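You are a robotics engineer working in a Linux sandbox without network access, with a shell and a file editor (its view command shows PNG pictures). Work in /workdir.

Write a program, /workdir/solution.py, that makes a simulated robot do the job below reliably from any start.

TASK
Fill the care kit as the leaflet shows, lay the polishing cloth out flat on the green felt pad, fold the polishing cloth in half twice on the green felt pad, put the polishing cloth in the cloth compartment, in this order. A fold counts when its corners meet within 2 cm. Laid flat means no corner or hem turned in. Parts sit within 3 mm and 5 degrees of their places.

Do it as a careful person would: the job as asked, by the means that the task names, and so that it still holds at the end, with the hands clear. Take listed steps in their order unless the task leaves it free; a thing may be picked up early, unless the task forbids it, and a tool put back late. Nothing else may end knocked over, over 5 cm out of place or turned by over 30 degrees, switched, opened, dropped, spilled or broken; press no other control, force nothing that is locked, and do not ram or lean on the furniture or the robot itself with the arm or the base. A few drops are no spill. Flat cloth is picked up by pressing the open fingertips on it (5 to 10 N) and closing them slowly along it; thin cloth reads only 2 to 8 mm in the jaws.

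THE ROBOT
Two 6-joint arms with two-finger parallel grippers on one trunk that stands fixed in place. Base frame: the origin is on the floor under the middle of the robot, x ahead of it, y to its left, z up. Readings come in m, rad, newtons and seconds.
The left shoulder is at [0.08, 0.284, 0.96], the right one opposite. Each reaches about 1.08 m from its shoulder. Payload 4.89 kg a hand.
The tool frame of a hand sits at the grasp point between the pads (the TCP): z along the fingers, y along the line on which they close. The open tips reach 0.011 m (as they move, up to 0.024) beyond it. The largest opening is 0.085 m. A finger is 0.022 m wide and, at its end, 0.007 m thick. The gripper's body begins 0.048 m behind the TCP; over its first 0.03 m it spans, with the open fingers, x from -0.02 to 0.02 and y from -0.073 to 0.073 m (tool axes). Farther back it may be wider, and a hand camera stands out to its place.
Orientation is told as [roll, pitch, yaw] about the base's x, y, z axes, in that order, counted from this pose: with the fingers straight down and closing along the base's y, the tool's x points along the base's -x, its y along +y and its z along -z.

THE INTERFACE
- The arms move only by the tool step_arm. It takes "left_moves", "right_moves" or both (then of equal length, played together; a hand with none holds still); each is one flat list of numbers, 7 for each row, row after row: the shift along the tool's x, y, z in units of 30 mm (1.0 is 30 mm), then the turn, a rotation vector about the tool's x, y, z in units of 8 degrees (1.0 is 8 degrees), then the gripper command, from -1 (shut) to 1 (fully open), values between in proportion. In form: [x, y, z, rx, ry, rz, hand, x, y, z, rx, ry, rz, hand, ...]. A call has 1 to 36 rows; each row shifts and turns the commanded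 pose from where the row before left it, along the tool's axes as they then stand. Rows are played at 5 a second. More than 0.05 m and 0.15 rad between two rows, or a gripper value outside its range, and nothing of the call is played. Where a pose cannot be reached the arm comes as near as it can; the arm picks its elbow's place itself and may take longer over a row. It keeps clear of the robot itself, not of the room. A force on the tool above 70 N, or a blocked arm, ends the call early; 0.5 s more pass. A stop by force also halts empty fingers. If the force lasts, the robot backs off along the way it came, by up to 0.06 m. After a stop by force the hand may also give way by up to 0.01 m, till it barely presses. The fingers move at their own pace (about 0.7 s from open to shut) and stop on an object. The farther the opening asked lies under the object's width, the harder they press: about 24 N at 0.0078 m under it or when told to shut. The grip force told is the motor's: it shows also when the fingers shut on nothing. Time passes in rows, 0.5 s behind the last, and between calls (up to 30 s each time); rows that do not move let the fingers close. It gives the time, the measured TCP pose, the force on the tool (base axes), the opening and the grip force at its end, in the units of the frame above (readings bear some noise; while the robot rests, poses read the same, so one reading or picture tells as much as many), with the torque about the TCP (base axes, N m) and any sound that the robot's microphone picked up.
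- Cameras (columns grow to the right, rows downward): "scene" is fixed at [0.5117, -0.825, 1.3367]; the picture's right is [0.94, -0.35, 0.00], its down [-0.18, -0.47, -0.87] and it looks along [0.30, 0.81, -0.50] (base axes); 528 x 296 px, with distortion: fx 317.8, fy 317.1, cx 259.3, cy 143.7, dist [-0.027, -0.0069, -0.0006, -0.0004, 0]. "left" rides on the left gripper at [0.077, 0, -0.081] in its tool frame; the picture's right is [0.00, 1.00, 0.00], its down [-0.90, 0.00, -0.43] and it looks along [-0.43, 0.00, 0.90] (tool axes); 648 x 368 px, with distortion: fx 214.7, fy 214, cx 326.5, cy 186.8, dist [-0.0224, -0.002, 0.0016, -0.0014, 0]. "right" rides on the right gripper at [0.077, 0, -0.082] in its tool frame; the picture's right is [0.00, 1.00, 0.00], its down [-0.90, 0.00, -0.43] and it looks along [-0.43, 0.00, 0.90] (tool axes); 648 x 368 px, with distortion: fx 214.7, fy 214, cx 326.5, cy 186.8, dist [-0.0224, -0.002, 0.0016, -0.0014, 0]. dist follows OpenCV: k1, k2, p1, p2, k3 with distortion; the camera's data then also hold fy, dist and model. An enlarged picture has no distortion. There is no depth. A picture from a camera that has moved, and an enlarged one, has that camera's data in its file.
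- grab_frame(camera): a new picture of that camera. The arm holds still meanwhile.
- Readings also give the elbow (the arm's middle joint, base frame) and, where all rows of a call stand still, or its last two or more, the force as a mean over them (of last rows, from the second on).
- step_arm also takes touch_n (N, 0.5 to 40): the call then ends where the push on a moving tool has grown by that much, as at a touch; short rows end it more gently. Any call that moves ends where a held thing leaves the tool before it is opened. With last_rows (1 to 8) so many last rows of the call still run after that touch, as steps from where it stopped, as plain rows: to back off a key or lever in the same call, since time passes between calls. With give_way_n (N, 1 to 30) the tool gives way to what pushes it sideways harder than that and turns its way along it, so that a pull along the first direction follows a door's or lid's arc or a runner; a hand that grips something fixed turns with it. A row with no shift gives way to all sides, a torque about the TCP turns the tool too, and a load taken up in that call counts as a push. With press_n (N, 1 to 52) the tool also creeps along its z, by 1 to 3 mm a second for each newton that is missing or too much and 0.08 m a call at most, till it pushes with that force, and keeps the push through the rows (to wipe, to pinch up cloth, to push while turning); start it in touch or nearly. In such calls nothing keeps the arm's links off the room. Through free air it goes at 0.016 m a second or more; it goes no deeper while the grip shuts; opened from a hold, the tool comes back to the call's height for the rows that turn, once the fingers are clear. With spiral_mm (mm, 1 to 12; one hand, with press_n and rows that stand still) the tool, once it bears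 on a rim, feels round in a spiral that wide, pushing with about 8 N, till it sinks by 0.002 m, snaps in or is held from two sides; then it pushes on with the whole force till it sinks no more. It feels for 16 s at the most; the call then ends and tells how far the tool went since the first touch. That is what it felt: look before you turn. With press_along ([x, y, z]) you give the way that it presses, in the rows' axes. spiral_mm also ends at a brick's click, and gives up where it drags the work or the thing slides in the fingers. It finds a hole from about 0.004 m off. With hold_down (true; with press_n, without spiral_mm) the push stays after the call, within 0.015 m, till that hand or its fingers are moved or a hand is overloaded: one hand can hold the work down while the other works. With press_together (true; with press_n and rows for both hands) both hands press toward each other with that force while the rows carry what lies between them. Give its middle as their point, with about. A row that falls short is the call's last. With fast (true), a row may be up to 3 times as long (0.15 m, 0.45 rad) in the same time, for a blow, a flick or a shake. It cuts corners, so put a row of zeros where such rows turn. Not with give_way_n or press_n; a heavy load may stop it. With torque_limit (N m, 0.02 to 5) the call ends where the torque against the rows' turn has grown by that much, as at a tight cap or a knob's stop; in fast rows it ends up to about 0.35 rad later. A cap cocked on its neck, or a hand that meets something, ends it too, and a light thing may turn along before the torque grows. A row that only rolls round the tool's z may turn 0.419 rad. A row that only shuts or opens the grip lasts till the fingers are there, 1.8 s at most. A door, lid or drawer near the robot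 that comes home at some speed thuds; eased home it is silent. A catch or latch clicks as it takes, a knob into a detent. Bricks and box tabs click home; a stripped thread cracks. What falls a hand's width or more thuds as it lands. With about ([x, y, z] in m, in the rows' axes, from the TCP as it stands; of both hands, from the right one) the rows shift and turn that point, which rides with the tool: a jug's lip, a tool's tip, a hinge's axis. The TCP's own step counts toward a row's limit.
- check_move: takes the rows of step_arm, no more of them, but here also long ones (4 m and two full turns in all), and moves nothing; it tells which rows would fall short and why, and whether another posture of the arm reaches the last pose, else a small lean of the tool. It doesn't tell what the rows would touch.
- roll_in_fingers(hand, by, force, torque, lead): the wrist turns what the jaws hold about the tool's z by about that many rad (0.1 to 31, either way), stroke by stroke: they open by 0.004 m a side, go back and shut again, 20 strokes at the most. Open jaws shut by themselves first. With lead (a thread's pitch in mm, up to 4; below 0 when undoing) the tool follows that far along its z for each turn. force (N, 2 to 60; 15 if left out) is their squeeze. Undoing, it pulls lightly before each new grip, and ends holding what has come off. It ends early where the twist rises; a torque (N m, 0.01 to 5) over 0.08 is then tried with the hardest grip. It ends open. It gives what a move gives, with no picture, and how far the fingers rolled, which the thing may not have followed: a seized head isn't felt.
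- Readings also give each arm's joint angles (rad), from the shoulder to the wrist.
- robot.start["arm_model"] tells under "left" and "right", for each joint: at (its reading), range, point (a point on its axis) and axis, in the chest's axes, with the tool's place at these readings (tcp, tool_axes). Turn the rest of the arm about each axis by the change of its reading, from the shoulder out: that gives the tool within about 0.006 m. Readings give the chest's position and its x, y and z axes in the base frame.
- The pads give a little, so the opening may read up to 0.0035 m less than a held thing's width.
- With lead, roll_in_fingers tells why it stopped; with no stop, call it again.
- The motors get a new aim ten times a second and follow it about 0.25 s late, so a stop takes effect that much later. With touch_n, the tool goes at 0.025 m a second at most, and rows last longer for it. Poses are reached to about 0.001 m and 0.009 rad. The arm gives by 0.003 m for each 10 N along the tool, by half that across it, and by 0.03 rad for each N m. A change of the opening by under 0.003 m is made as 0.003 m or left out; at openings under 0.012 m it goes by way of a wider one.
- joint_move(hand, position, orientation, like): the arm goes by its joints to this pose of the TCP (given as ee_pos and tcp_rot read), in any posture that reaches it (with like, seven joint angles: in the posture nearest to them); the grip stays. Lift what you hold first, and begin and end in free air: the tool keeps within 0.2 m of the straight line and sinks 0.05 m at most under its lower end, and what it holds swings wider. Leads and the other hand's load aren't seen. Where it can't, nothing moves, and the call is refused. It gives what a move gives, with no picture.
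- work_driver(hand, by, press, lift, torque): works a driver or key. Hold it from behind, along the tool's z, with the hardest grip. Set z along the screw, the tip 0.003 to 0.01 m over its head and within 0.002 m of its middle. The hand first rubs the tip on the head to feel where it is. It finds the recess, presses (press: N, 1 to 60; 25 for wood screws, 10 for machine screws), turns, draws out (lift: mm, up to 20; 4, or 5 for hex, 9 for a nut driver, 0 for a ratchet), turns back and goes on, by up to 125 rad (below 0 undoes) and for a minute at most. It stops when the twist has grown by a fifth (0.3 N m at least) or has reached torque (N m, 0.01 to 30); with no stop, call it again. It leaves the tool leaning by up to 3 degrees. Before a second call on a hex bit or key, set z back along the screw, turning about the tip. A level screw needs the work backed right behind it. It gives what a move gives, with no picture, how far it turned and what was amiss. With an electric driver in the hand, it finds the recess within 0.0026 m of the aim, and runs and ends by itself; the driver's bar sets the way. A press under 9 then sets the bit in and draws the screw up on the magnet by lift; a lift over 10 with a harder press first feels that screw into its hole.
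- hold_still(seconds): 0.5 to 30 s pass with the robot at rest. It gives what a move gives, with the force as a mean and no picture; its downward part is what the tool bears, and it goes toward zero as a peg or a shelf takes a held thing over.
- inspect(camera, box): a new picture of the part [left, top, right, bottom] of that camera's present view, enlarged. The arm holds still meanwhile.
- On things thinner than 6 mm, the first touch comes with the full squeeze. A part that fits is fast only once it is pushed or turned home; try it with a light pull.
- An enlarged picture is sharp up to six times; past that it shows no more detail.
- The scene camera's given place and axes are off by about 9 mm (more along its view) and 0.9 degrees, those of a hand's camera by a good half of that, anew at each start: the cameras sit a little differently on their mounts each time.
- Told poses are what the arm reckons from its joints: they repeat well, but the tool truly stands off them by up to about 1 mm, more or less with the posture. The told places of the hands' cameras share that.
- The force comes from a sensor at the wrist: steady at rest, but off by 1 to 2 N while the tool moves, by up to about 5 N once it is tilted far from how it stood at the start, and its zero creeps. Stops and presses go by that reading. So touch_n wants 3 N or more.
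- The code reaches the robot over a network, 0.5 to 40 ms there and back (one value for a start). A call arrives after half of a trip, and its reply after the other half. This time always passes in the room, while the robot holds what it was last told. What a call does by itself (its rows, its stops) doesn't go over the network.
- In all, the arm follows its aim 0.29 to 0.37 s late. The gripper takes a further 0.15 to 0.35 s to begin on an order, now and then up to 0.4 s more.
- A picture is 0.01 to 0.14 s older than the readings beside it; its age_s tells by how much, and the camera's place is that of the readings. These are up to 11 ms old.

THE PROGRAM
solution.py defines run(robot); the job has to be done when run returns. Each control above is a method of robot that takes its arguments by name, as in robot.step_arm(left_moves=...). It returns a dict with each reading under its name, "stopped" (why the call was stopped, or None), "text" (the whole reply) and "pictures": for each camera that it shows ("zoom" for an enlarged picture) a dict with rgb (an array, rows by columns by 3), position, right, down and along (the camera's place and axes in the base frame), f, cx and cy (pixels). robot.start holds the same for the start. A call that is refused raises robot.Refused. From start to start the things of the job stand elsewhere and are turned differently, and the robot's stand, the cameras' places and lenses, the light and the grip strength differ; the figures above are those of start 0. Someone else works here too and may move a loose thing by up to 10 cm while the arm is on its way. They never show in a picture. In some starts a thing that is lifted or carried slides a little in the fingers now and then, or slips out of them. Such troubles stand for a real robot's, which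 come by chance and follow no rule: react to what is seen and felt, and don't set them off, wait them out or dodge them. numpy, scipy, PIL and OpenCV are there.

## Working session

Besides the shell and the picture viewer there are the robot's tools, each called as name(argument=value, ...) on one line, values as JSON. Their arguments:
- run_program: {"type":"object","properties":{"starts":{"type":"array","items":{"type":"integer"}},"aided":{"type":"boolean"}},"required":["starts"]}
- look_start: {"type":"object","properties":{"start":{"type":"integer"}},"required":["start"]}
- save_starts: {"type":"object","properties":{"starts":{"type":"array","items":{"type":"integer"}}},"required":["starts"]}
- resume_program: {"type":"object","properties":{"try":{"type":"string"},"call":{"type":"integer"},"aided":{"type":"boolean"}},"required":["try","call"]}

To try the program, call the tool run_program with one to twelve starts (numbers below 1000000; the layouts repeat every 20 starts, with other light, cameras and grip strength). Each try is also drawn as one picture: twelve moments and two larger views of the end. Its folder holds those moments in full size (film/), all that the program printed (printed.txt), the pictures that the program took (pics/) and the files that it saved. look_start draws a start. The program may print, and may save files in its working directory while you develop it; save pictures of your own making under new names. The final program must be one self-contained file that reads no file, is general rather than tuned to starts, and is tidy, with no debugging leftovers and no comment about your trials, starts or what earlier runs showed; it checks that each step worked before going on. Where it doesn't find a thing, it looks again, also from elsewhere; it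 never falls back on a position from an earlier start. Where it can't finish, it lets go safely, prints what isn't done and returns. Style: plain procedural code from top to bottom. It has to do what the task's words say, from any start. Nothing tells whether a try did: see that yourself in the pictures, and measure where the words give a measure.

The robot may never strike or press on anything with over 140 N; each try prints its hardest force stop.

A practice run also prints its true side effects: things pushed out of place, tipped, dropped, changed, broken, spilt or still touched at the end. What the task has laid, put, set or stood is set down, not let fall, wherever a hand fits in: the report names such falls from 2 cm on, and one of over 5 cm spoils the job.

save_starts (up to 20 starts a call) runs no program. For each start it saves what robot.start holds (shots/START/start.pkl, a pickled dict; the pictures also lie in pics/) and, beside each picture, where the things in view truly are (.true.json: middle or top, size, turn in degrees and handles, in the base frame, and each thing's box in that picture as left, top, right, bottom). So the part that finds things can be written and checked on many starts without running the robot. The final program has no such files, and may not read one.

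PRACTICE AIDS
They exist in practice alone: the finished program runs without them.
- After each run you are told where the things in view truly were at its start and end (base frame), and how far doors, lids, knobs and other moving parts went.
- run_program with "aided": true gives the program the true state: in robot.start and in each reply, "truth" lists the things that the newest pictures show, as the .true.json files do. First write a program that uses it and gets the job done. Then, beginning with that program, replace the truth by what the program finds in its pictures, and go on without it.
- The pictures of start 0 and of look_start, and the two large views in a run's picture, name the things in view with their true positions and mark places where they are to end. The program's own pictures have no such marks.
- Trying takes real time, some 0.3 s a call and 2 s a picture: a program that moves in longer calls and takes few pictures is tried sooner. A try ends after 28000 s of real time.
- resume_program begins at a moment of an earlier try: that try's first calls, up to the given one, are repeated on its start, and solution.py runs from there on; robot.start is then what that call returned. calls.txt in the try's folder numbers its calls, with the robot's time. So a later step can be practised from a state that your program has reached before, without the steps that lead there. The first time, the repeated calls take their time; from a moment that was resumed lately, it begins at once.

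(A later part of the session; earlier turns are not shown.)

run_program(starts=[479,480,481,482,483,484,485,486,487,488,489,490], aided=true)

```text
start 479: the program ran to its end; ended at 262 s after 128 calls; force stops 0; side effects: none; picture: runs/138_start479/film.png
truly, at the start (base frame, m): cork block middle [0.748, -0.152, 0.755], turned -114.0 degrees; wax tin middle [0.676, -0.061, 0.756], turned -94.0 degrees; wax brush middle [0.672, -0.253, 0.77], turned 28.0 degrees; oil bottle middle [0.756, -0.291, 0.786], turned 53.0 degrees; yellow wax stick middle [0.814, -0.483, 0.771], turned 130.0 degrees; red wax stick middle [0.735, -0.043, 0.771], turned 24.0 degrees; black wax stick middle [0.811, -0.436, 0.771], turned -11.0 degrees; polishing cloth middle [0.932, 0.45, 0.757], its own corners [[0.825, 0.445, 0.742], [0.858, 0.377, 0.748], [1.022, 0.483, 0.741], [0.915, 0.553, 0.741]], 28% lying open; green felt pad top [0.845, 0.165, 0.743], turned -90.0 degrees; cloth compartment top [0.912, -0.15, 0.746], turned -90.0 degrees
truly, at the end (base frame, m): cork block middle [0.748, -0.152, 0.755], turned -114.0 degrees; wax tin middle [0.676, -0.061, 0.756], turned -94.0 degrees; wax brush middle [0.672, -0.253, 0.77], turned 28.0 degrees; oil bottle middle [0.756, -0.291, 0.786], turned 53.0 degrees; yellow wax stick middle [0.814, -0.483, 0.771], turned 130.0 degrees; red wax stick middle [0.735, -0.043, 0.771], turned 24.0 degrees; black wax stick middle [0.811, -0.436, 0.771], turned -11.0 degrees; polishing cloth middle [0.914, -0.153, 0.748], its own corners [[0.835, -0.086, 0.747], [0.848, -0.084, 0.753], [0.852, -0.085, 0.747], [0.836, -0.089, 0.747]], 27% lying open; green felt pad top [0.845, 0.165, 0.743], turned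 -90.0 degrees; cloth compartment top [0.912, -0.15, 0.746], turned -90.0 degrees; care kit tray middle [0.912, -0.22, 0.757], turned -90.0 degrees
The job is done.
= unpin 0.0026 [[0, 4, 0], [12, -4, -7], [-1, -4, 6], 'max', 14]
= x V1 held [[-2, 5, -6], [-16, -4, 0], [9, 2, -3], 'max', 18] 0.781 [[62, 9], [59, 21]] F [-2.0, 0.0, 0.0]
= x laid [[-3, 4, -6], [-16, -4, 0], [8, 1, -3], 'max', 18] 0.763 [[64, 6], [73, 12]] F [-1.0, 0.0, -1.0]
= x shut1 0.072 [[-10, 0, -6], [-16, -4, 0], [5, -1, -3], 'max', 18] 0.759 [[66, 2], [76, 10]] F [-2.0, 0.0, -1.0]
= x shut2 [[-14, -2, -6], [-15, -4, 0], [2, -2, -3], 'max', 17] 0.763 [[80, 2], [78, 7]] F [-2.0, 0.0, 1.0]
= x shut3 [[-13, -2, -6], [-16, -4, 0], [2, -2, -3], 'max', 17] 0.763 [[83, 4], [79, 7]] F [-1.0, 1.0, -1.0]
= end True [[-13, -2, -6], [-16, -4, 0], [2, -2, -3], 'max', 17]
262 761

start 480: the program ran to its end; ended at 260 s after 126 calls; force stops 0; side effects: none; picture: runs/138_start480/film.png
truly, at the start (base frame, m): cork block middle [0.742, -0.123, 0.755], turned 178.0 degrees; wax tin middle [0.687, -0.008, 0.756], turned -85.0 degrees; wax brush middle [0.757, -0.22, 0.77], turned -63.0 degrees; oil bottle middle [0.757, -0.307, 0.786], turned -105.0 degrees; yellow wax stick middle [0.7, -0.277, 0.771], turned -88.0 degrees; red wax stick middle [0.686, -0.15, 0.771], turned 168.0 degrees; black wax stick middle [0.776, -0.425, 0.771], turned 149.0 degrees; polishing cloth middle [0.948, 0.533, 0.757], its own corners [[0.846, 0.575, 0.741], [0.845, 0.498, 0.75], [1.034, 0.529, 0.741], [0.968, 0.628, 0.742]], 30% lying open; green felt pad top [0.845, 0.215, 0.743], turned -90.0 degrees; cloth compartment top [0.912, -0.1, 0.746], turned -90.0 degrees
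truly, at the end (base frame, m): cork block middle [0.742, -0.123, 0.755], turned 178.0 degrees; wax tin middle [0.687, -0.008, 0.756], turned -85.0 degrees; wax brush middle [0.757, -0.22, 0.77], turned -63.0 degrees; oil bottle middle [0.757, -0.307, 0.786], turned -105.0 degrees; yellow wax stick middle [0.7, -0.277, 0.771], turned -88.0 degrees; red wax stick middle [0.686, -0.15, 0.771], turned 168.0 degrees; black wax stick middle [0.776, -0.425, 0.771], turned 149.0 degrees; polishing cloth middle [0.919, -0.099, 0.748], its own corners [[0.843, -0.032, 0.748], [0.853, -0.032, 0.755], [0.856, -0.025, 0.747], [0.845, -0.031, 0.747]], 27% lying open; green felt pad top [0.845, 0.215, 0.743], turned -90.0 degrees; cloth compartment top [0.912, -0.1, 0.746], turned -90.0 degrees; care kit tray middle [0.912, -0.17, 0.757], turned -90.0 degrees
The job is done.
= unpin 0.0028 [[-6, 7, 1], [8, -6, -1], [-2, 4, 2], 'max', 14]
= x V0 held [[-1, 5, -6], [-10, -7, 0], [10, 6, -4], 'max', 20] 0.776 [[54, 10], [57, 26]] F [0.0, -1.0, -0.0]
= x laid [[-2, 4, -8], [-10, -7, 0], [9, 6, -5], 'max', 19] 0.762 [[68, 11], [71, 11]] F [0.0, -1.0, -0.0]
= x open1 0.072 [[-6, 3, -8], [-10, -7, 0], [6, 5, -5], 'max', 16] 0.761 [[71, 8], [74, 6]] F [0.0, -0.0, -1.0]
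= x open2 [[-10, 0, -8], [-10, -6, 0], [3, 4, -5], 'max', 15] 0.767 [[86, 6], [79, 1]] F [-1.0, 0.0, 3.0]
= x open3 [[-10, 0, -7], [-11, -6, 0], [2, 4, -4], 'max', 15] 0.766 [[88, 9], [82, 3]] F [0.0, -0.0, -1.0]
= end True [[-10, 0, -7], [-11, -6, 0], [2, 4, -4], 'max', 15]
260 740

start 481: the program ran to its end; ended at 254 s after 126 calls; force stops 0; side effects: none; picture: runs/138_start481/film.png
truly, at the start (base frame, m): cork block middle [0.743, -0.076, 0.755], turned -88.0 degrees; wax tin middle [0.747, -0.001, 0.756], turned 93.0 degrees; wax brush middle [0.668, -0.162, 0.77], turned -174.0 degrees; oil bottle middle [0.734, -0.317, 0.786], turned 154.0 degrees; yellow wax stick middle [0.839, -0.391, 0.771], turned 150.0 degrees; red wax stick middle [0.675, -0.275, 0.771], turned -86.0 degrees; black wax stick middle [0.673, -0.094, 0.771], turned -63.0 degrees; polishing cloth middle [0.89, 0.503, 0.758], its own corners [[0.814, 0.563, 0.756], [0.79, 0.495, 0.749], [0.984, 0.458, 0.741], [0.955, 0.592, 0.741]], 27% lying open; green felt pad top [0.845, 0.215, 0.743], turned -90.0 degrees; cloth compartment top [0.912, -0.1, 0.746], turned -90.0 degrees
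truly, at the end (base frame, m): cork block middle [0.743, -0.076, 0.755], turned -88.0 degrees; wax tin middle [0.747, -0.001, 0.756], turned 93.0 degrees; wax brush middle [0.668, -0.162, 0.77], turned -174.0 degrees; oil bottle middle [0.734, -0.317, 0.786], turned 154.0 degrees; yellow wax stick middle [0.839, -0.391, 0.771], turned 150.0 degrees; red wax stick middle [0.675, -0.275, 0.771], turned -86.0 degrees; black wax stick middle [0.673, -0.094, 0.771], turned -63.0 degrees; polishing cloth middle [0.915, -0.098, 0.749], its own corners [[0.839, -0.029, 0.747], [0.852, -0.025, 0.749], [0.852, -0.024, 0.747], [0.841, -0.032, 0.747]], 26% lying open; green felt pad top [0.845, 0.215, 0.743], turned -90.0 degrees; cloth compartment top [0.912, -0.1, 0.746], turned -90.0 degrees; care kit tray middle [0.912, -0.17, 0.757], turned -90.0 degrees
The job is done.
= unpin 0.0029 [[-3, 4, 0], [6, -5, -1], [0, 0, 2], 'max', 8]
= x V1 held [[-3, 1, -1], [-10, -8, 0], [8, 2, 0], 'max', 15] 0.772 [[62, 16], [65, 16]] F [-0.0, -0.0, 2.0]
= x laid [[-3, 1, -1], [-10, -8, 0], [8, 2, 0], 'max', 15] 0.764 [[67, 10], [72, 11]] F [-0.0, 1.0, -0.0]
= x shut1 0.070 [[-6, -1, -1], [-10, -8, 0], [6, 2, 0], 'max', 15] 0.763 [[69, 8], [73, 10]] F [-0.0, 0.0, 1.0]
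= x shut2 [[-12, -4, -2], [-10, -8, 0], [2, -1, -1], 'max', 14] 0.769 [[82, 7], [75, 7]] F [-0.0, 1.0, 3.0]
= x shut3 [[-13, -4, -2], [-11, -8, 0], [1, -1, -1], 'max', 14] 0.769 [[86, 9], [77, 6]] F [-0.0, 0.0, 1.0]
= end True [[-13, -4, -2], [-11, -8, 0], [1, -1, -1], 'max', 14]
254 743

start 482: the program ran to its end; ended at 270 s after 131 calls; force stops 0; side effects: none; picture: runs/138_start482/film.png
truly, at the start (base frame, m): cork block middle [0.752, -0.131, 0.755], turned -90.0 degrees; wax tin middle [0.757, -0.05, 0.756], turned -58.0 degrees; wax brush middle [0.75, -0.31, 0.77], turned 153.0 degrees; oil bottle middle [0.671, -0.067, 0.786], turned -131.0 degrees; yellow wax stick middle [0.691, -0.425, 0.771], turned 44.0 degrees; red wax stick middle [0.732, -0.386, 0.771], turned -48.0 degrees; black wax stick middle [0.677, -0.156, 0.771], turned 173.0 degrees; polishing cloth middle [0.911, 0.526, 0.759], its own corners [[0.82, 0.546, 0.746], [0.834, 0.468, 0.756], [0.999, 0.542, 0.741], [0.943, 0.636, 0.741]], 26% lying open; green felt pad top [0.845, 0.165, 0.743], turned -90.0 degrees; cloth compartment top [0.912, -0.15, 0.746], turned -90.0 degrees
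truly, at the end (base frame, m): cork block middle [0.752, -0.131, 0.755], turned -90.0 degrees; wax tin middle [0.757, -0.05, 0.756], turned -58.0 degrees; wax brush middle [0.75, -0.31, 0.77], turned 153.0 degrees; oil bottle middle [0.671, -0.067, 0.786], turned -131.0 degrees; yellow wax stick middle [0.691, -0.425, 0.771], turned 44.0 degrees; red wax stick middle [0.732, -0.386, 0.771], turned -48.0 degrees; black wax stick middle [0.677, -0.156, 0.771], turned 173.0 degrees; polishing cloth middle [0.916, -0.155, 0.748], its own corners [[0.835, -0.092, 0.747], [0.85, -0.086, 0.751], [0.849, -0.087, 0.747], [0.837, -0.095, 0.747]], 27% lying open; green felt pad top [0.845, 0.165, 0.743], turned -90.0 degrees; cloth compartment top [0.912, -0.15, 0.746], turned -90.0 degrees; care kit tray middle [0.912, -0.22, 0.757], turned -90.0 degrees
The job is done.
= unpin 0.0028 [[-2, 4, 0], [3, -4, 0], [-2, 3, 2], 'max', 9]
= x V2 held [[-3, 0, -3], [-12, -7, 0], [8, 0, -2], 'max', 16] 0.786 [[60, 9], [59, 27]] F [-2.0, 1.0, 1.0]
= x opened [[-3, 0, -3], [-12, -7, 0], [8, 0, -2], 'max', 16] 0.771 [[60, 10], [70, 25]] F [-1.0, 0.0, -1.0]
= x laid [[-7, -1, -3], [-12, -7, 0], [4, 0, -2], 'max', 15] 0.76 [[62, 6], [79, 8]] F [-1.0, 1.0, -1.0]
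= x open1 0.075 [[-14, -5, -4], [-11, -7, 0], [2, -2, -2], 'max', 15] 0.766 [[76, 11], [79, 6]] F [-1.0, 2.0, -1.0]
= x open2 [[-15, -6, -4], [-12, -8, 0], [0, -2, -2], 'max', 17] 0.768 [[83, 2], [83, 0]] F [-2.0, 1.0, 2.0]
= x open3 [[-15, -6, -4], [-12, -8, 0], [0, -2, -2], 'max', 17] 0.767 [[83, 3], [83, 2]] F [-1.0, 0.0, -1.0]
= end True [[-15, -6, -4], [-12, -8, 0], [0, -2, -2], 'max', 17]
270 781

start 483: the program ran to its end; ended at 265 s after 124 calls; force stops 0; side effects: none; picture: runs/138_start483/film.png
truly, at the start (base frame, m): cork block middle [0.653, -0.134, 0.755], turned -90.0 degrees; wax tin middle [0.653, -0.056, 0.756], turned 169.0 degrees; wax brush middle [0.694, -0.377, 0.77], turned 8.0 degrees; oil bottle middle [0.668, -0.221, 0.786], turned -110.0 degrees; yellow wax stick middle [0.636, -0.363, 0.771], turned -131.0 degrees; red wax stick middle [0.735, -0.537, 0.771], turned -172.0 degrees; black wax stick middle [0.673, -0.459, 0.771], turned -133.0 degrees; polishing cloth middle [0.787, 0.511, 0.757], its own corners [[0.694, 0.546, 0.741], [0.695, 0.467, 0.749], [0.872, 0.515, 0.741], [0.86, 0.607, 0.743]], 28% lying open; green felt pad top [0.795, 0.165, 0.743], turned -90.0 degrees; cloth compartment top [0.862, -0.15, 0.746], turned -90.0 degrees; care kit tray middle [0.862, -0.22, 0.757], turned -90.0 degrees
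truly, at the end (base frame, m): cork block middle [0.653, -0.134, 0.755], turned -90.0 degrees; wax tin middle [0.653, -0.056, 0.756], turned 169.0 degrees; wax brush middle [0.694, -0.377, 0.77], turned 8.0 degrees; oil bottle middle [0.668, -0.221, 0.786], turned -110.0 degrees; yellow wax stick middle [0.636, -0.363, 0.771], turned -131.0 degrees; red wax stick middle [0.735, -0.537, 0.771], turned -172.0 degrees; black wax stick middle [0.673, -0.459, 0.771], turned -133.0 degrees; polishing cloth middle [0.884, -0.149, 0.749], its own corners [[0.807, -0.083, 0.749], [0.822, -0.081, 0.752], [0.814, -0.077, 0.747], [0.808, -0.083, 0.747]], 26% lying open; green felt pad top [0.795, 0.165, 0.743], turned -90.0 degrees; cloth compartment top [0.868, -0.15, 0.746], turned -92.0 degrees; care kit tray middle [0.866, -0.22, 0.757], turned -92.0 degrees
The job is done.
= unpin 0.0031 [[0, 2, 0], [5, -4, 0], [-4, 2, 2], 'max', 8]
= x V0 held [[-2, 2, -3], [-6, -6, 0], [5, 0, -2], 'max', 9] 0.771 [[60, 10], [59, 24]] F [-0.0, 0.0, 1.0]
= x laid [[-2, 2, -3], [-6, -6, 0], [5, 0, -2], 'max', 9] 0.761 [[65, 13], [70, 12]] F [-0.0, 1.0, 0.0]
= x open1 0.069 [[-14, -2, -4], [-7, -6, 0], [-4, -1, -3], 'max', 16] 0.768 [[82, 3], [80, 1]] F [-0.0, 1.0, 0.0]
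= x open2 [[-14, -2, -3], [-7, -6, 0], [-4, 0, -4], 'max', 15] 0.769 [[96, 3], [94, 0]] F [-4.0, 0.0, 6.0]
= x open3 [[-15, -2, -3], [-6, -6, 0], [-4, 2, -4], 'max', 15] 0.766 [[103, 1], [99, 0]] F [-0.0, 1.0, -0.0]
= end True [[-15, -2, -3], [-6, -6, 0], [-4, 2, -4], 'max', 15]
265 789

start 484: the program ran to its end; ended at 258 s after 125 calls; force stops 0; side effects: none; picture: runs/138_start484/film.png
truly, at the start (base frame, m): cork block middle [0.689, -0.104, 0.755], turned -93.0 degrees; wax tin middle [0.712, -0.344, 0.756], turned 77.0 degrees; wax brush middle [0.627, -0.329, 0.77], turned -93.0 degrees; oil bottle middle [0.614, -0.265, 0.786], turned -2.0 degrees; yellow wax stick middle [0.714, -0.506, 0.771], turned -4.0 degrees; red wax stick middle [0.717, -0.262, 0.771], turned 30.0 degrees; black wax stick middle [0.898, -0.501, 0.771], turned -16.0 degrees; polishing cloth middle [0.872, 0.437, 0.757], its own corners [[0.802, 0.449, 0.741], [0.786, 0.382, 0.749], [0.955, 0.456, 0.741], [0.882, 0.538, 0.741]], 25% lying open; green felt pad top [0.795, 0.115, 0.743], turned -90.0 degrees; cloth compartment top [0.862, -0.2, 0.746], turned -90.0 degrees; care kit tray middle [0.862, -0.27, 0.757], turned -90.0 degrees
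truly, at the end (base frame, m): cork block middle [0.689, -0.104, 0.755], turned -93.0 degrees; wax tin middle [0.712, -0.344, 0.756], turned 77.0 degrees; wax brush middle [0.627, -0.329, 0.77], turned -93.0 degrees; oil bottle middle [0.614, -0.265, 0.786], turned -2.0 degrees; yellow wax stick middle [0.714, -0.506, 0.771], turned -4.0 degrees; red wax stick middle [0.717, -0.262, 0.771], turned 30.0 degrees; black wax stick middle [0.898, -0.501, 0.771], turned -16.0 degrees; polishing cloth middle [0.873, -0.193, 0.749], its own corners [[0.802, -0.118, 0.747], [0.821, -0.113, 0.75], [0.811, -0.121, 0.747], [0.805, -0.123, 0.747]], 28% lying open; green felt pad top [0.795, 0.115, 0.743], turned -90.0 degrees; cloth compartment top [0.862, -0.2, 0.746], turned -90.0 degrees; care kit tray middle [0.862, -0.27, 0.757], turned -90.0 degrees
The job is done.
= unpin 0.0028 [[1, 4, 1], [2, -1, -1], [-2, 0, 2], 'max', 5]
= x V1 held [[-3, 4, -3], [-5, -3, 0], [6, 0, -2], 'max', 10] 0.769 [[54, 18], [58, 22]] F [-1.0, 0.0, 3.0]
= x laid [[-3, 4, -3], [-5, -3, 0], [6, 0, -2], 'max', 10] 0.761 [[59, 13], [64, 12]] F [0.0, 0.0, -0.0]
= x shut1 0.064 [[-18, -6, -2], [-5, -3, 0], [-2, -6, -2], 'max', 19] 0.767 [[79, 1], [69, 7]] F [-1.0, 0.0, 0.0]
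= x shut2 [[-19, -5, -2], [-5, -3, 0], [-3, -6, -2], 'max', 20] 0.767 [[92, 2], [75, 7]] F [-2.0, 0.0, 3.0]
= x shut3 [[-19, -5, -3], [-6, -2, 0], [-4, -6, -2], 'max', 20] 0.767 [[95, 2], [79, 8]] F [-0.0, 0.0, -0.0]
= end True [[-19, -5, -3], [-6, -2, 0], [-4, -6, -2], 'max', 20]
258 770

start 485: the program ran to its end; ended at 176 s after 85 calls; force stops 0; side effects: none; picture: runs/138_start485/film.png
truly, at the start (base frame, m): cork block middle [0.66, -0.166, 0.755], turned 94.0 degrees; wax tin middle [0.7, -0.092, 0.756], turned -87.0 degrees; wax brush middle [0.716, -0.259, 0.77], turned -115.0 degrees; oil bottle middle [0.668, -0.332, 0.786], turned 10.0 degrees; yellow wax stick middle [0.65, -0.481, 0.771], turned 3.0 degrees; red wax stick middle [0.663, -0.244, 0.771], turned 84.0 degrees; black wax stick middle [0.647, -0.393, 0.771], turned 97.0 degrees; polishing cloth middle [0.795, 0.476, 0.756], its own corners [[0.686, 0.485, 0.741], [0.709, 0.412, 0.75], [0.871, 0.496, 0.741], [0.841, 0.581, 0.741]], 29% lying open; green felt pad top [0.795, 0.115, 0.743], turned -90.0 degrees; cloth compartment top [0.862, -0.2, 0.746], turned -90.0 degrees; care kit tray middle [0.862, -0.27, 0.757], turned -90.0 degrees
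truly, at the end (base frame, m): cork block middle [0.66, -0.166, 0.755], turned 94.0 degrees; wax tin middle [0.712, -0.089, 0.756], turned -98.0 degrees; wax brush middle [0.716, -0.259, 0.77], turned -115.0 degrees; oil bottle middle [0.668, -0.332, 0.786], turned 10.0 degrees; yellow wax stick middle [0.65, -0.481, 0.771], turned 3.0 degrees; red wax stick middle [0.663, -0.244, 0.771], turned 84.0 degrees; black wax stick middle [0.647, -0.393, 0.771], turned 97.0 degrees; polishing cloth middle [0.825, 0.042, 0.745], its own corners [[0.952, 0.199, 0.744], [0.987, -0.089, 0.741], [0.738, -0.037, 0.779], [0.664, 0.166, 0.744]], 93% lying open; green felt pad top [0.795, 0.115, 0.743], turned -90.0 degrees; cloth compartment top [0.862, -0.2, 0.746], turned -90.0 degrees; care kit tray middle [0.862, -0.27, 0.757], turned -90.0 degrees
Stopped: the cloth does not lie flat. Not done: lay the cloth out flat; fold the cloth twice; put the cloth in its compartment.
= flat False draws 1 strokes 9 ((0.779, 0.93), [219, 257, 290, 290, 320, 412])
176 355

start 486: the program ran to its end; ended at 262 s after 126 calls; force stops 0; side effects: none; picture: runs/138_start486/film.png
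truly, at the start (base frame, m): cork block middle [0.671, -0.163, 0.755], turned -71.0 degrees; wax tin middle [0.676, -0.055, 0.756], turned -82.0 degrees; wax brush middle [0.715, -0.524, 0.77], turned -51.0 degrees; oil bottle middle [0.717, -0.283, 0.786], turned 118.0 degrees; yellow wax stick middle [0.636, -0.459, 0.771], turned 116.0 degrees; red wax stick middle [0.653, -0.281, 0.771], turned -88.0 degrees; black wax stick middle [0.652, -0.358, 0.771], turned -99.0 degrees; polishing cloth middle [0.813, 0.548, 0.755], its own corners [[0.731, 0.549, 0.741], [0.729, 0.48, 0.75], [0.919, 0.574, 0.741], [0.802, 0.639, 0.741]], 29% lying open; green felt pad top [0.795, 0.165, 0.743], turned -90.0 degrees; cloth compartment top [0.862, -0.15, 0.746], turned -90.0 degrees
truly, at the end (base frame, m): cork block middle [0.671, -0.163, 0.755], turned -71.0 degrees; wax tin middle [0.676, -0.055, 0.756], turned -82.0 degrees; wax brush middle [0.715, -0.524, 0.77], turned -51.0 degrees; oil bottle middle [0.717, -0.283, 0.786], turned 118.0 degrees; yellow wax stick middle [0.636, -0.459, 0.771], turned 116.0 degrees; red wax stick middle [0.653, -0.281, 0.771], turned -88.0 degrees; black wax stick middle [0.652, -0.358, 0.771], turned -99.0 degrees; polishing cloth middle [0.878, -0.144, 0.748], its own corners [[0.807, -0.07, 0.748], [0.827, -0.064, 0.75], [0.818, -0.068, 0.747], [0.811, -0.07, 0.747]], 27% lying open; green felt pad top [0.795, 0.165, 0.743], turned -90.0 degrees; cloth compartment top [0.864, -0.15, 0.746], turned -91.0 degrees; care kit tray middle [0.863, -0.22, 0.757], turned -91.0 degrees
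The job is done.
= unpin 0.0041 [[1, 6, 1], [6, -1, -1], [-2, 6, 2], 'max', 12]
= x V0 held [[-3, 5, -2], [-7, -3, 0], [7, 4, -1], 'max', 12] 0.778 [[54, 13], [57, 24]] F [-1.0, -1.0, -0.0]
= x laid [[-3, 5, -3], [-7, -3, 0], [7, 4, -2], 'max', 12] 0.763 [[67, 13], [68, 11]] F [0.0, -1.0, -0.0]
= x open1 0.071 [[-19, -6, -2], [-7, -2, 0], [-3, -2, -2], 'max', 20] 0.766 [[85, 1], [72, 4]] F [-1.0, -0.0, -0.0]
= x open2 [[-20, -5, -2], [-7, -2, 0], [-4, -2, -2], 'max', 21] 0.766 [[90, 5], [81, 0]] F [-2.0, -0.0, 3.0]
= x open3 [[-20, -6, -2], [-7, -2, 0], [-2, -2, -2], 'max', 21] 0.766 [[94, 3], [83, 3]] F [-0.0, -0.0, 0.0]
= end True [[-20, -6, -2], [-7, -2, 0], [-2, -2, -2], 'max', 21]
262 721

start 487: the program ran to its end; ended at 273 s after 137 calls; force stops 0; side effects: none; picture: runs/138_start487/film.png
truly, at the start (base frame, m): cork block middle [0.669, -0.192, 0.755], turned 106.0 degrees; wax tin middle [0.67, -0.067, 0.756], turned -107.0 degrees; wax brush middle [0.696, -0.291, 0.77], turned -3.0 degrees; oil bottle middle [0.779, -0.436, 0.786], turned -110.0 degrees; yellow wax stick middle [0.691, -0.342, 0.771], turned -128.0 degrees; red wax stick middle [0.73, -0.413, 0.771], turned 91.0 degrees; black wax stick middle [0.66, -0.5, 0.771], turned 45.0 degrees; polishing cloth middle [0.806, 0.419, 0.756], its own corners [[0.698, 0.436, 0.747], [0.721, 0.362, 0.749], [0.902, 0.429, 0.741], [0.87, 0.509, 0.741]], 29% lying open; green felt pad top [0.795, 0.165, 0.743], turned -90.0 degrees; cloth compartment top [0.862, -0.15, 0.746], turned -90.0 degrees; care kit tray middle [0.862, -0.22, 0.757], turned -90.0 degrees
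truly, at the end (base frame, m): cork block middle [0.669, -0.192, 0.755], turned 106.0 degrees; wax tin middle [0.67, -0.067, 0.756], turned -107.0 degrees; wax brush middle [0.696, -0.291, 0.77], turned -3.0 degrees; oil bottle middle [0.779, -0.436, 0.786], turned -110.0 degrees; yellow wax stick middle [0.691, -0.342, 0.771], turned -128.0 degrees; red wax stick middle [0.73, -0.413, 0.771], turned 91.0 degrees; black wax stick middle [0.66, -0.5, 0.771], turned 45.0 degrees; polishing cloth middle [0.866, -0.151, 0.749], its own corners [[0.788, -0.082, 0.749], [0.804, -0.078, 0.755], [0.803, -0.08, 0.747], [0.79, -0.088, 0.747]], 27% lying open; green felt pad top [0.795, 0.165, 0.743], turned -90.0 degrees; cloth compartment top [0.862, -0.15, 0.746], turned -90.0 degrees; care kit tray middle [0.862, -0.22, 0.757], turned -90.0 degrees
The job is done.
= unpin 0.0028 [[1, 4, 0], [7, -3, -2], [-4, -2, 3], 'max', 9]
= x V1 held [[-3, 5, -5], [-14, -8, 0], [8, 0, -6], 'max', 17] 0.775 [[59, 20], [60, 26]] F [-2.0, 0.0, 0.0]
= x laid [[-3, 5, -5], [-13, -8, 0], [7, 0, -6], 'max', 16] 0.764 [[66, 9], [72, 12]] F [-0.0, -1.0, 0.0]
= x shut1 0.072 [[-12, -1, -5], [-14, -8, 0], [3, -2, -6], 'max', 16] 0.77 [[77, 12], [73, 11]] F [-0.0, -0.0, 0.0]
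= x shut2 [[-16, -5, -7], [-14, -7, 0], [0, -4, -6], 'max', 20] 0.771 [[84, 6], [75, 9]] F [-1.0, -0.0, 2.0]
= x shut3 [[-16, -4, -6], [-13, -8, 0], [0, -4, -5], 'max', 19] 0.771 [[86, 9], [76, 10]] F [-0.0, -0.0, 0.0]
= end True [[-16, -4, -6], [-13, -8, 0], [0, -4, -5], 'max', 19]
273 791

start 488: the program ran to its end; ended at 262 s after 129 calls; force stops 0; side effects: none; picture: runs/138_start488/film.png
truly, at the start (base frame, m): cork block middle [0.735, -0.18, 0.755], turned 99.0 degrees; wax tin middle [0.702, -0.076, 0.756], turned 173.0 degrees; wax brush middle [0.838, -0.513, 0.77], turned -90.0 degrees; oil bottle middle [0.725, -0.264, 0.786], turned 82.0 degrees; yellow wax stick middle [0.784, -0.277, 0.771], turned -104.0 degrees; red wax stick middle [0.683, -0.375, 0.771], turned 87.0 degrees; black wax stick middle [0.84, -0.419, 0.771], turned 63.0 degrees; polishing cloth middle [0.831, 0.504, 0.756], its own corners [[0.73, 0.5, 0.741], [0.766, 0.43, 0.749], [0.912, 0.546, 0.741], [0.797, 0.59, 0.741]], 26% lying open; green felt pad top [0.845, 0.165, 0.743], turned -90.0 degrees; cloth compartment top [0.912, -0.15, 0.746], turned -90.0 degrees; care kit tray middle [0.912, -0.22, 0.757], turned -90.0 degrees
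truly, at the end (base frame, m): cork block middle [0.735, -0.18, 0.755], turned 99.0 degrees; wax tin middle [0.702, -0.076, 0.756], turned 173.0 degrees; wax brush middle [0.838, -0.513, 0.77], turned -90.0 degrees; oil bottle middle [0.725, -0.264, 0.786], turned 82.0 degrees; yellow wax stick middle [0.784, -0.277, 0.771], turned -104.0 degrees; red wax stick middle [0.683, -0.375, 0.771], turned 87.0 degrees; black wax stick middle [0.84, -0.419, 0.771], turned 63.0 degrees; polishing cloth middle [0.912, -0.151, 0.748], its own corners [[0.836, -0.085, 0.749], [0.846, -0.084, 0.752], [0.846, -0.08, 0.747], [0.835, -0.089, 0.747]], 27% lying open; green felt pad top [0.845, 0.165, 0.743], turned -90.0 degrees; cloth compartment top [0.912, -0.15, 0.746], turned -90.0 degrees; care kit tray middle [0.912, -0.22, 0.757], turned -90.0 degrees
The job is done.
= unpin 0.0036 [[0, 2, 0], [9, -6, -1], [-2, 0, 2], 'max', 11]
= x V2 held [[-4, 0, -4], [-11, -9, 0], [4, 0, -2], 'max', 14] 0.769 [[55, 18], [59, 15]] F [-0.0, -0.0, 2.0]
= x opened [[-3, 0, -4], [-11, -9, 0], [5, 0, -2], 'max', 14] 0.766 [[60, 10], [62, 13]] F [0.0, 0.0, 0.0]
= x laid [[-8, 0, -3], [-11, -9, 0], [2, 0, -2], 'max', 14] 0.765 [[69, 13], [68, 5]] F [-0.0, -0.0, 0.0]
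= x open1 0.070 [[-8, 0, -3], [-11, -9, 0], [2, 0, -2], 'max', 14] 0.765 [[69, 12], [68, 5]] F [0.0, -0.0, 1.0]
= x open2 [[-11, -1, -3], [-11, -10, 0], [0, 0, -4], 'max', 15] 0.77 [[75, 6], [71, 0]] F [-0.0, 0.0, 3.0]
= x open3 [[-10, -1, -3], [-11, -9, 0], [0, 0, -4], 'max', 14] 0.768 [[78, 7], [76, 1]] F [1.0, -0.0, 1.0]
= end True [[-10, -1, -3], [-11, -9, 0], [0, 0, -4], 'max', 14]
262 740

start 489: the program ran to its end; ended at 262 s after 126 calls; force stops 0; side effects: none; picture: runs/138_start489/film.png
truly, at the start (base frame, m): cork block middle [0.683, -0.308, 0.755], turned -81.0 degrees; wax tin middle [0.653, -0.19, 0.756], turned -100.0 degrees; wax brush middle [0.663, -0.402, 0.77], turned 107.0 degrees; oil bottle middle [0.722, -0.177, 0.786], turned -174.0 degrees; yellow wax stick middle [0.704, -0.62, 0.771], turned 46.0 degrees; red wax stick middle [0.72, -0.231, 0.771], turned -95.0 degrees; black wax stick middle [0.698, -0.547, 0.771], turned -170.0 degrees; polishing cloth middle [0.758, 0.36, 0.756], its own corners [[0.655, 0.396, 0.743], [0.665, 0.324, 0.751], [0.855, 0.336, 0.741], [0.802, 0.464, 0.741]], 30% lying open; green felt pad top [0.795, 0.065, 0.743], turned -90.0 degrees; cloth compartment top [0.862, -0.25, 0.746], turned -90.0 degrees; care kit tray middle [0.862, -0.32, 0.757], turned -90.0 degrees
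truly, at the end (base frame, m): cork block middle [0.683, -0.308, 0.755], turned -81.0 degrees; wax tin middle [0.653, -0.19, 0.756], turned -100.0 degrees; wax brush middle [0.663, -0.402, 0.77], turned 107.0 degrees; oil bottle middle [0.722, -0.177, 0.786], turned -174.0 degrees; yellow wax stick middle [0.704, -0.62, 0.771], turned 46.0 degrees; red wax stick middle [0.743, -0.226, 0.768], turned -93.0 degrees; black wax stick middle [0.698, -0.547, 0.771], turned -170.0 degrees; polishing cloth middle [0.882, -0.254, 0.749], its own corners [[0.798, -0.2, 0.749], [0.817, -0.204, 0.75], [0.809, -0.183, 0.747], [0.801, -0.188, 0.747]], 28% lying open; green felt pad top [0.795, 0.065, 0.743], turned -90.0 degrees; cloth compartment top [0.863, -0.25, 0.746], turned -90.0 degrees; care kit tray middle [0.862, -0.32, 0.757], turned -90.0 degrees
Stopped: the cloth does not lie within its compartment. Not done: put the cloth in its compartment.
= unpin 0.0036 [[-3, 4, 0], [6, -4, 0], [-2, 0, 3], 'max', 9]
= x V0 held [[-4, 0, -2], [-9, -4, 0], [8, 2, -1], 'max', 16] 0.777 [[55, 11], [57, 26]] F [-0.0, -0.0, 0.0]
= x laid [[-4, 0, -2], [-9, -4, 0], [8, 2, -1], 'max', 16] 0.762 [[70, 8], [71, 10]] F [-0.0, -0.0, -0.0]
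= x open1 0.074 [[-14, -1, -3], [-9, -5, 0], [0, 3, -2], 'max', 14] 0.769 [[87, 5], [84, 0]] F [-1.0, -0.0, -0.0]
= x open2 [[-19, 5, -1], [-9, -5, 0], [-3, 17, -2], 'max', 24] 0.78 [[94, 3], [89, 28]] F [-3.0, 0.0, 3.0]
= x open3 [[-19, 4, -1], [-8, -5, 0], [-2, 16, -2], 'max', 23] 0.767 [[94, 3], [94, 5]] F [-0.0, -0.0, -0.0]
= end False [[-19, 4, -1], [-8, -5, 0], [-2, 16, -2], 'max', 23]
262 769

start 490: the program ran to its end; ended at 256 s after 126 calls; force stops 0; side effects: none; picture: runs/138_start490/film.png
truly, at the start (base frame, m): cork block middle [0.698, -0.188, 0.755], turned -95.0 degrees; wax tin middle [0.645, -0.095, 0.756], turned -58.0 degrees; wax brush middle [0.684, -0.551, 0.77], turned -96.0 degrees; oil bottle middle [0.675, -0.259, 0.786], turned -121.0 degrees; yellow wax stick middle [0.71, -0.388, 0.771], turned -129.0 degrees; red wax stick middle [0.71, -0.329, 0.771], turned -61.0 degrees; black wax stick middle [0.617, -0.228, 0.771], turned 140.0 degrees; polishing cloth middle [0.843, 0.473, 0.758], its own corners [[0.76, 0.499, 0.742], [0.764, 0.425, 0.755], [0.949, 0.477, 0.741], [0.847, 0.566, 0.741]], 26% lying open; green felt pad top [0.795, 0.115, 0.743], turned -90.0 degrees; cloth compartment top [0.862, -0.2, 0.746], turned -90.0 degrees; care kit tray middle [0.862, -0.27, 0.757], turned -90.0 degrees
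truly, at the end (base frame, m): cork block middle [0.698, -0.188, 0.755], turned -95.0 degrees; wax tin middle [0.645, -0.095, 0.756], turned -58.0 degrees; wax brush middle [0.684, -0.551, 0.77], turned -96.0 degrees; oil bottle middle [0.675, -0.259, 0.786], turned -121.0 degrees; yellow wax stick middle [0.71, -0.388, 0.771], turned -129.0 degrees; red wax stick middle [0.71, -0.329, 0.771], turned -61.0 degrees; black wax stick middle [0.617, -0.228, 0.771], turned 140.0 degrees; polishing cloth middle [0.866, -0.192, 0.748], its own corners [[0.798, -0.116, 0.748], [0.809, -0.115, 0.751], [0.809, -0.114, 0.747], [0.799, -0.117, 0.747]], 27% lying open; green felt pad top [0.795, 0.115, 0.743], turned -90.0 degrees; cloth compartment top [0.862, -0.2, 0.746], turned -90.0 degrees; care kit tray middle [0.862, -0.27, 0.757], turned -90.0 degrees
The job is done.
= unpin 0.0032 [[0, 3, 1], [7, -1, 0], [-2, -1, 4], 'max', 7]
= x V1 held [[-1, 5, -4], [-10, -3, 0], [10, 5, -2], 'max', 17] 0.778 [[55, 17], [62, 11]] F [-1.0, -0.0, 2.0]
= x laid [[-1, 5, -4], [-10, -3, 0], [10, 5, -2], 'max', 17] 0.764 [[68, 16], [66, 9]] F [-0.0, -0.0, -1.0]
= x shut1 0.068 [[-8, 1, -3], [-10, -3, 0], [5, 2, -2], 'max', 14] 0.76 [[78, 12], [67, 8]] F [-0.0, -1.0, 0.0]
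= x shut2 [[-12, -1, -3], [-9, -3, 0], [0, 0, -2], 'max', 12] 0.762 [[85, 5], [68, 6]] F [-1.0, -1.0, 4.0]
= x shut3 [[-11, -1, -3], [-10, -3, 0], [0, 0, -2], 'max', 11] 0.761 [[92, 7], [71, 6]] F [-0.0, -0.0, -1.0]
= end True [[-11, -1, -3], [-10, -3, 0], [0, 0, -2], 'max', 11]
256 706
```

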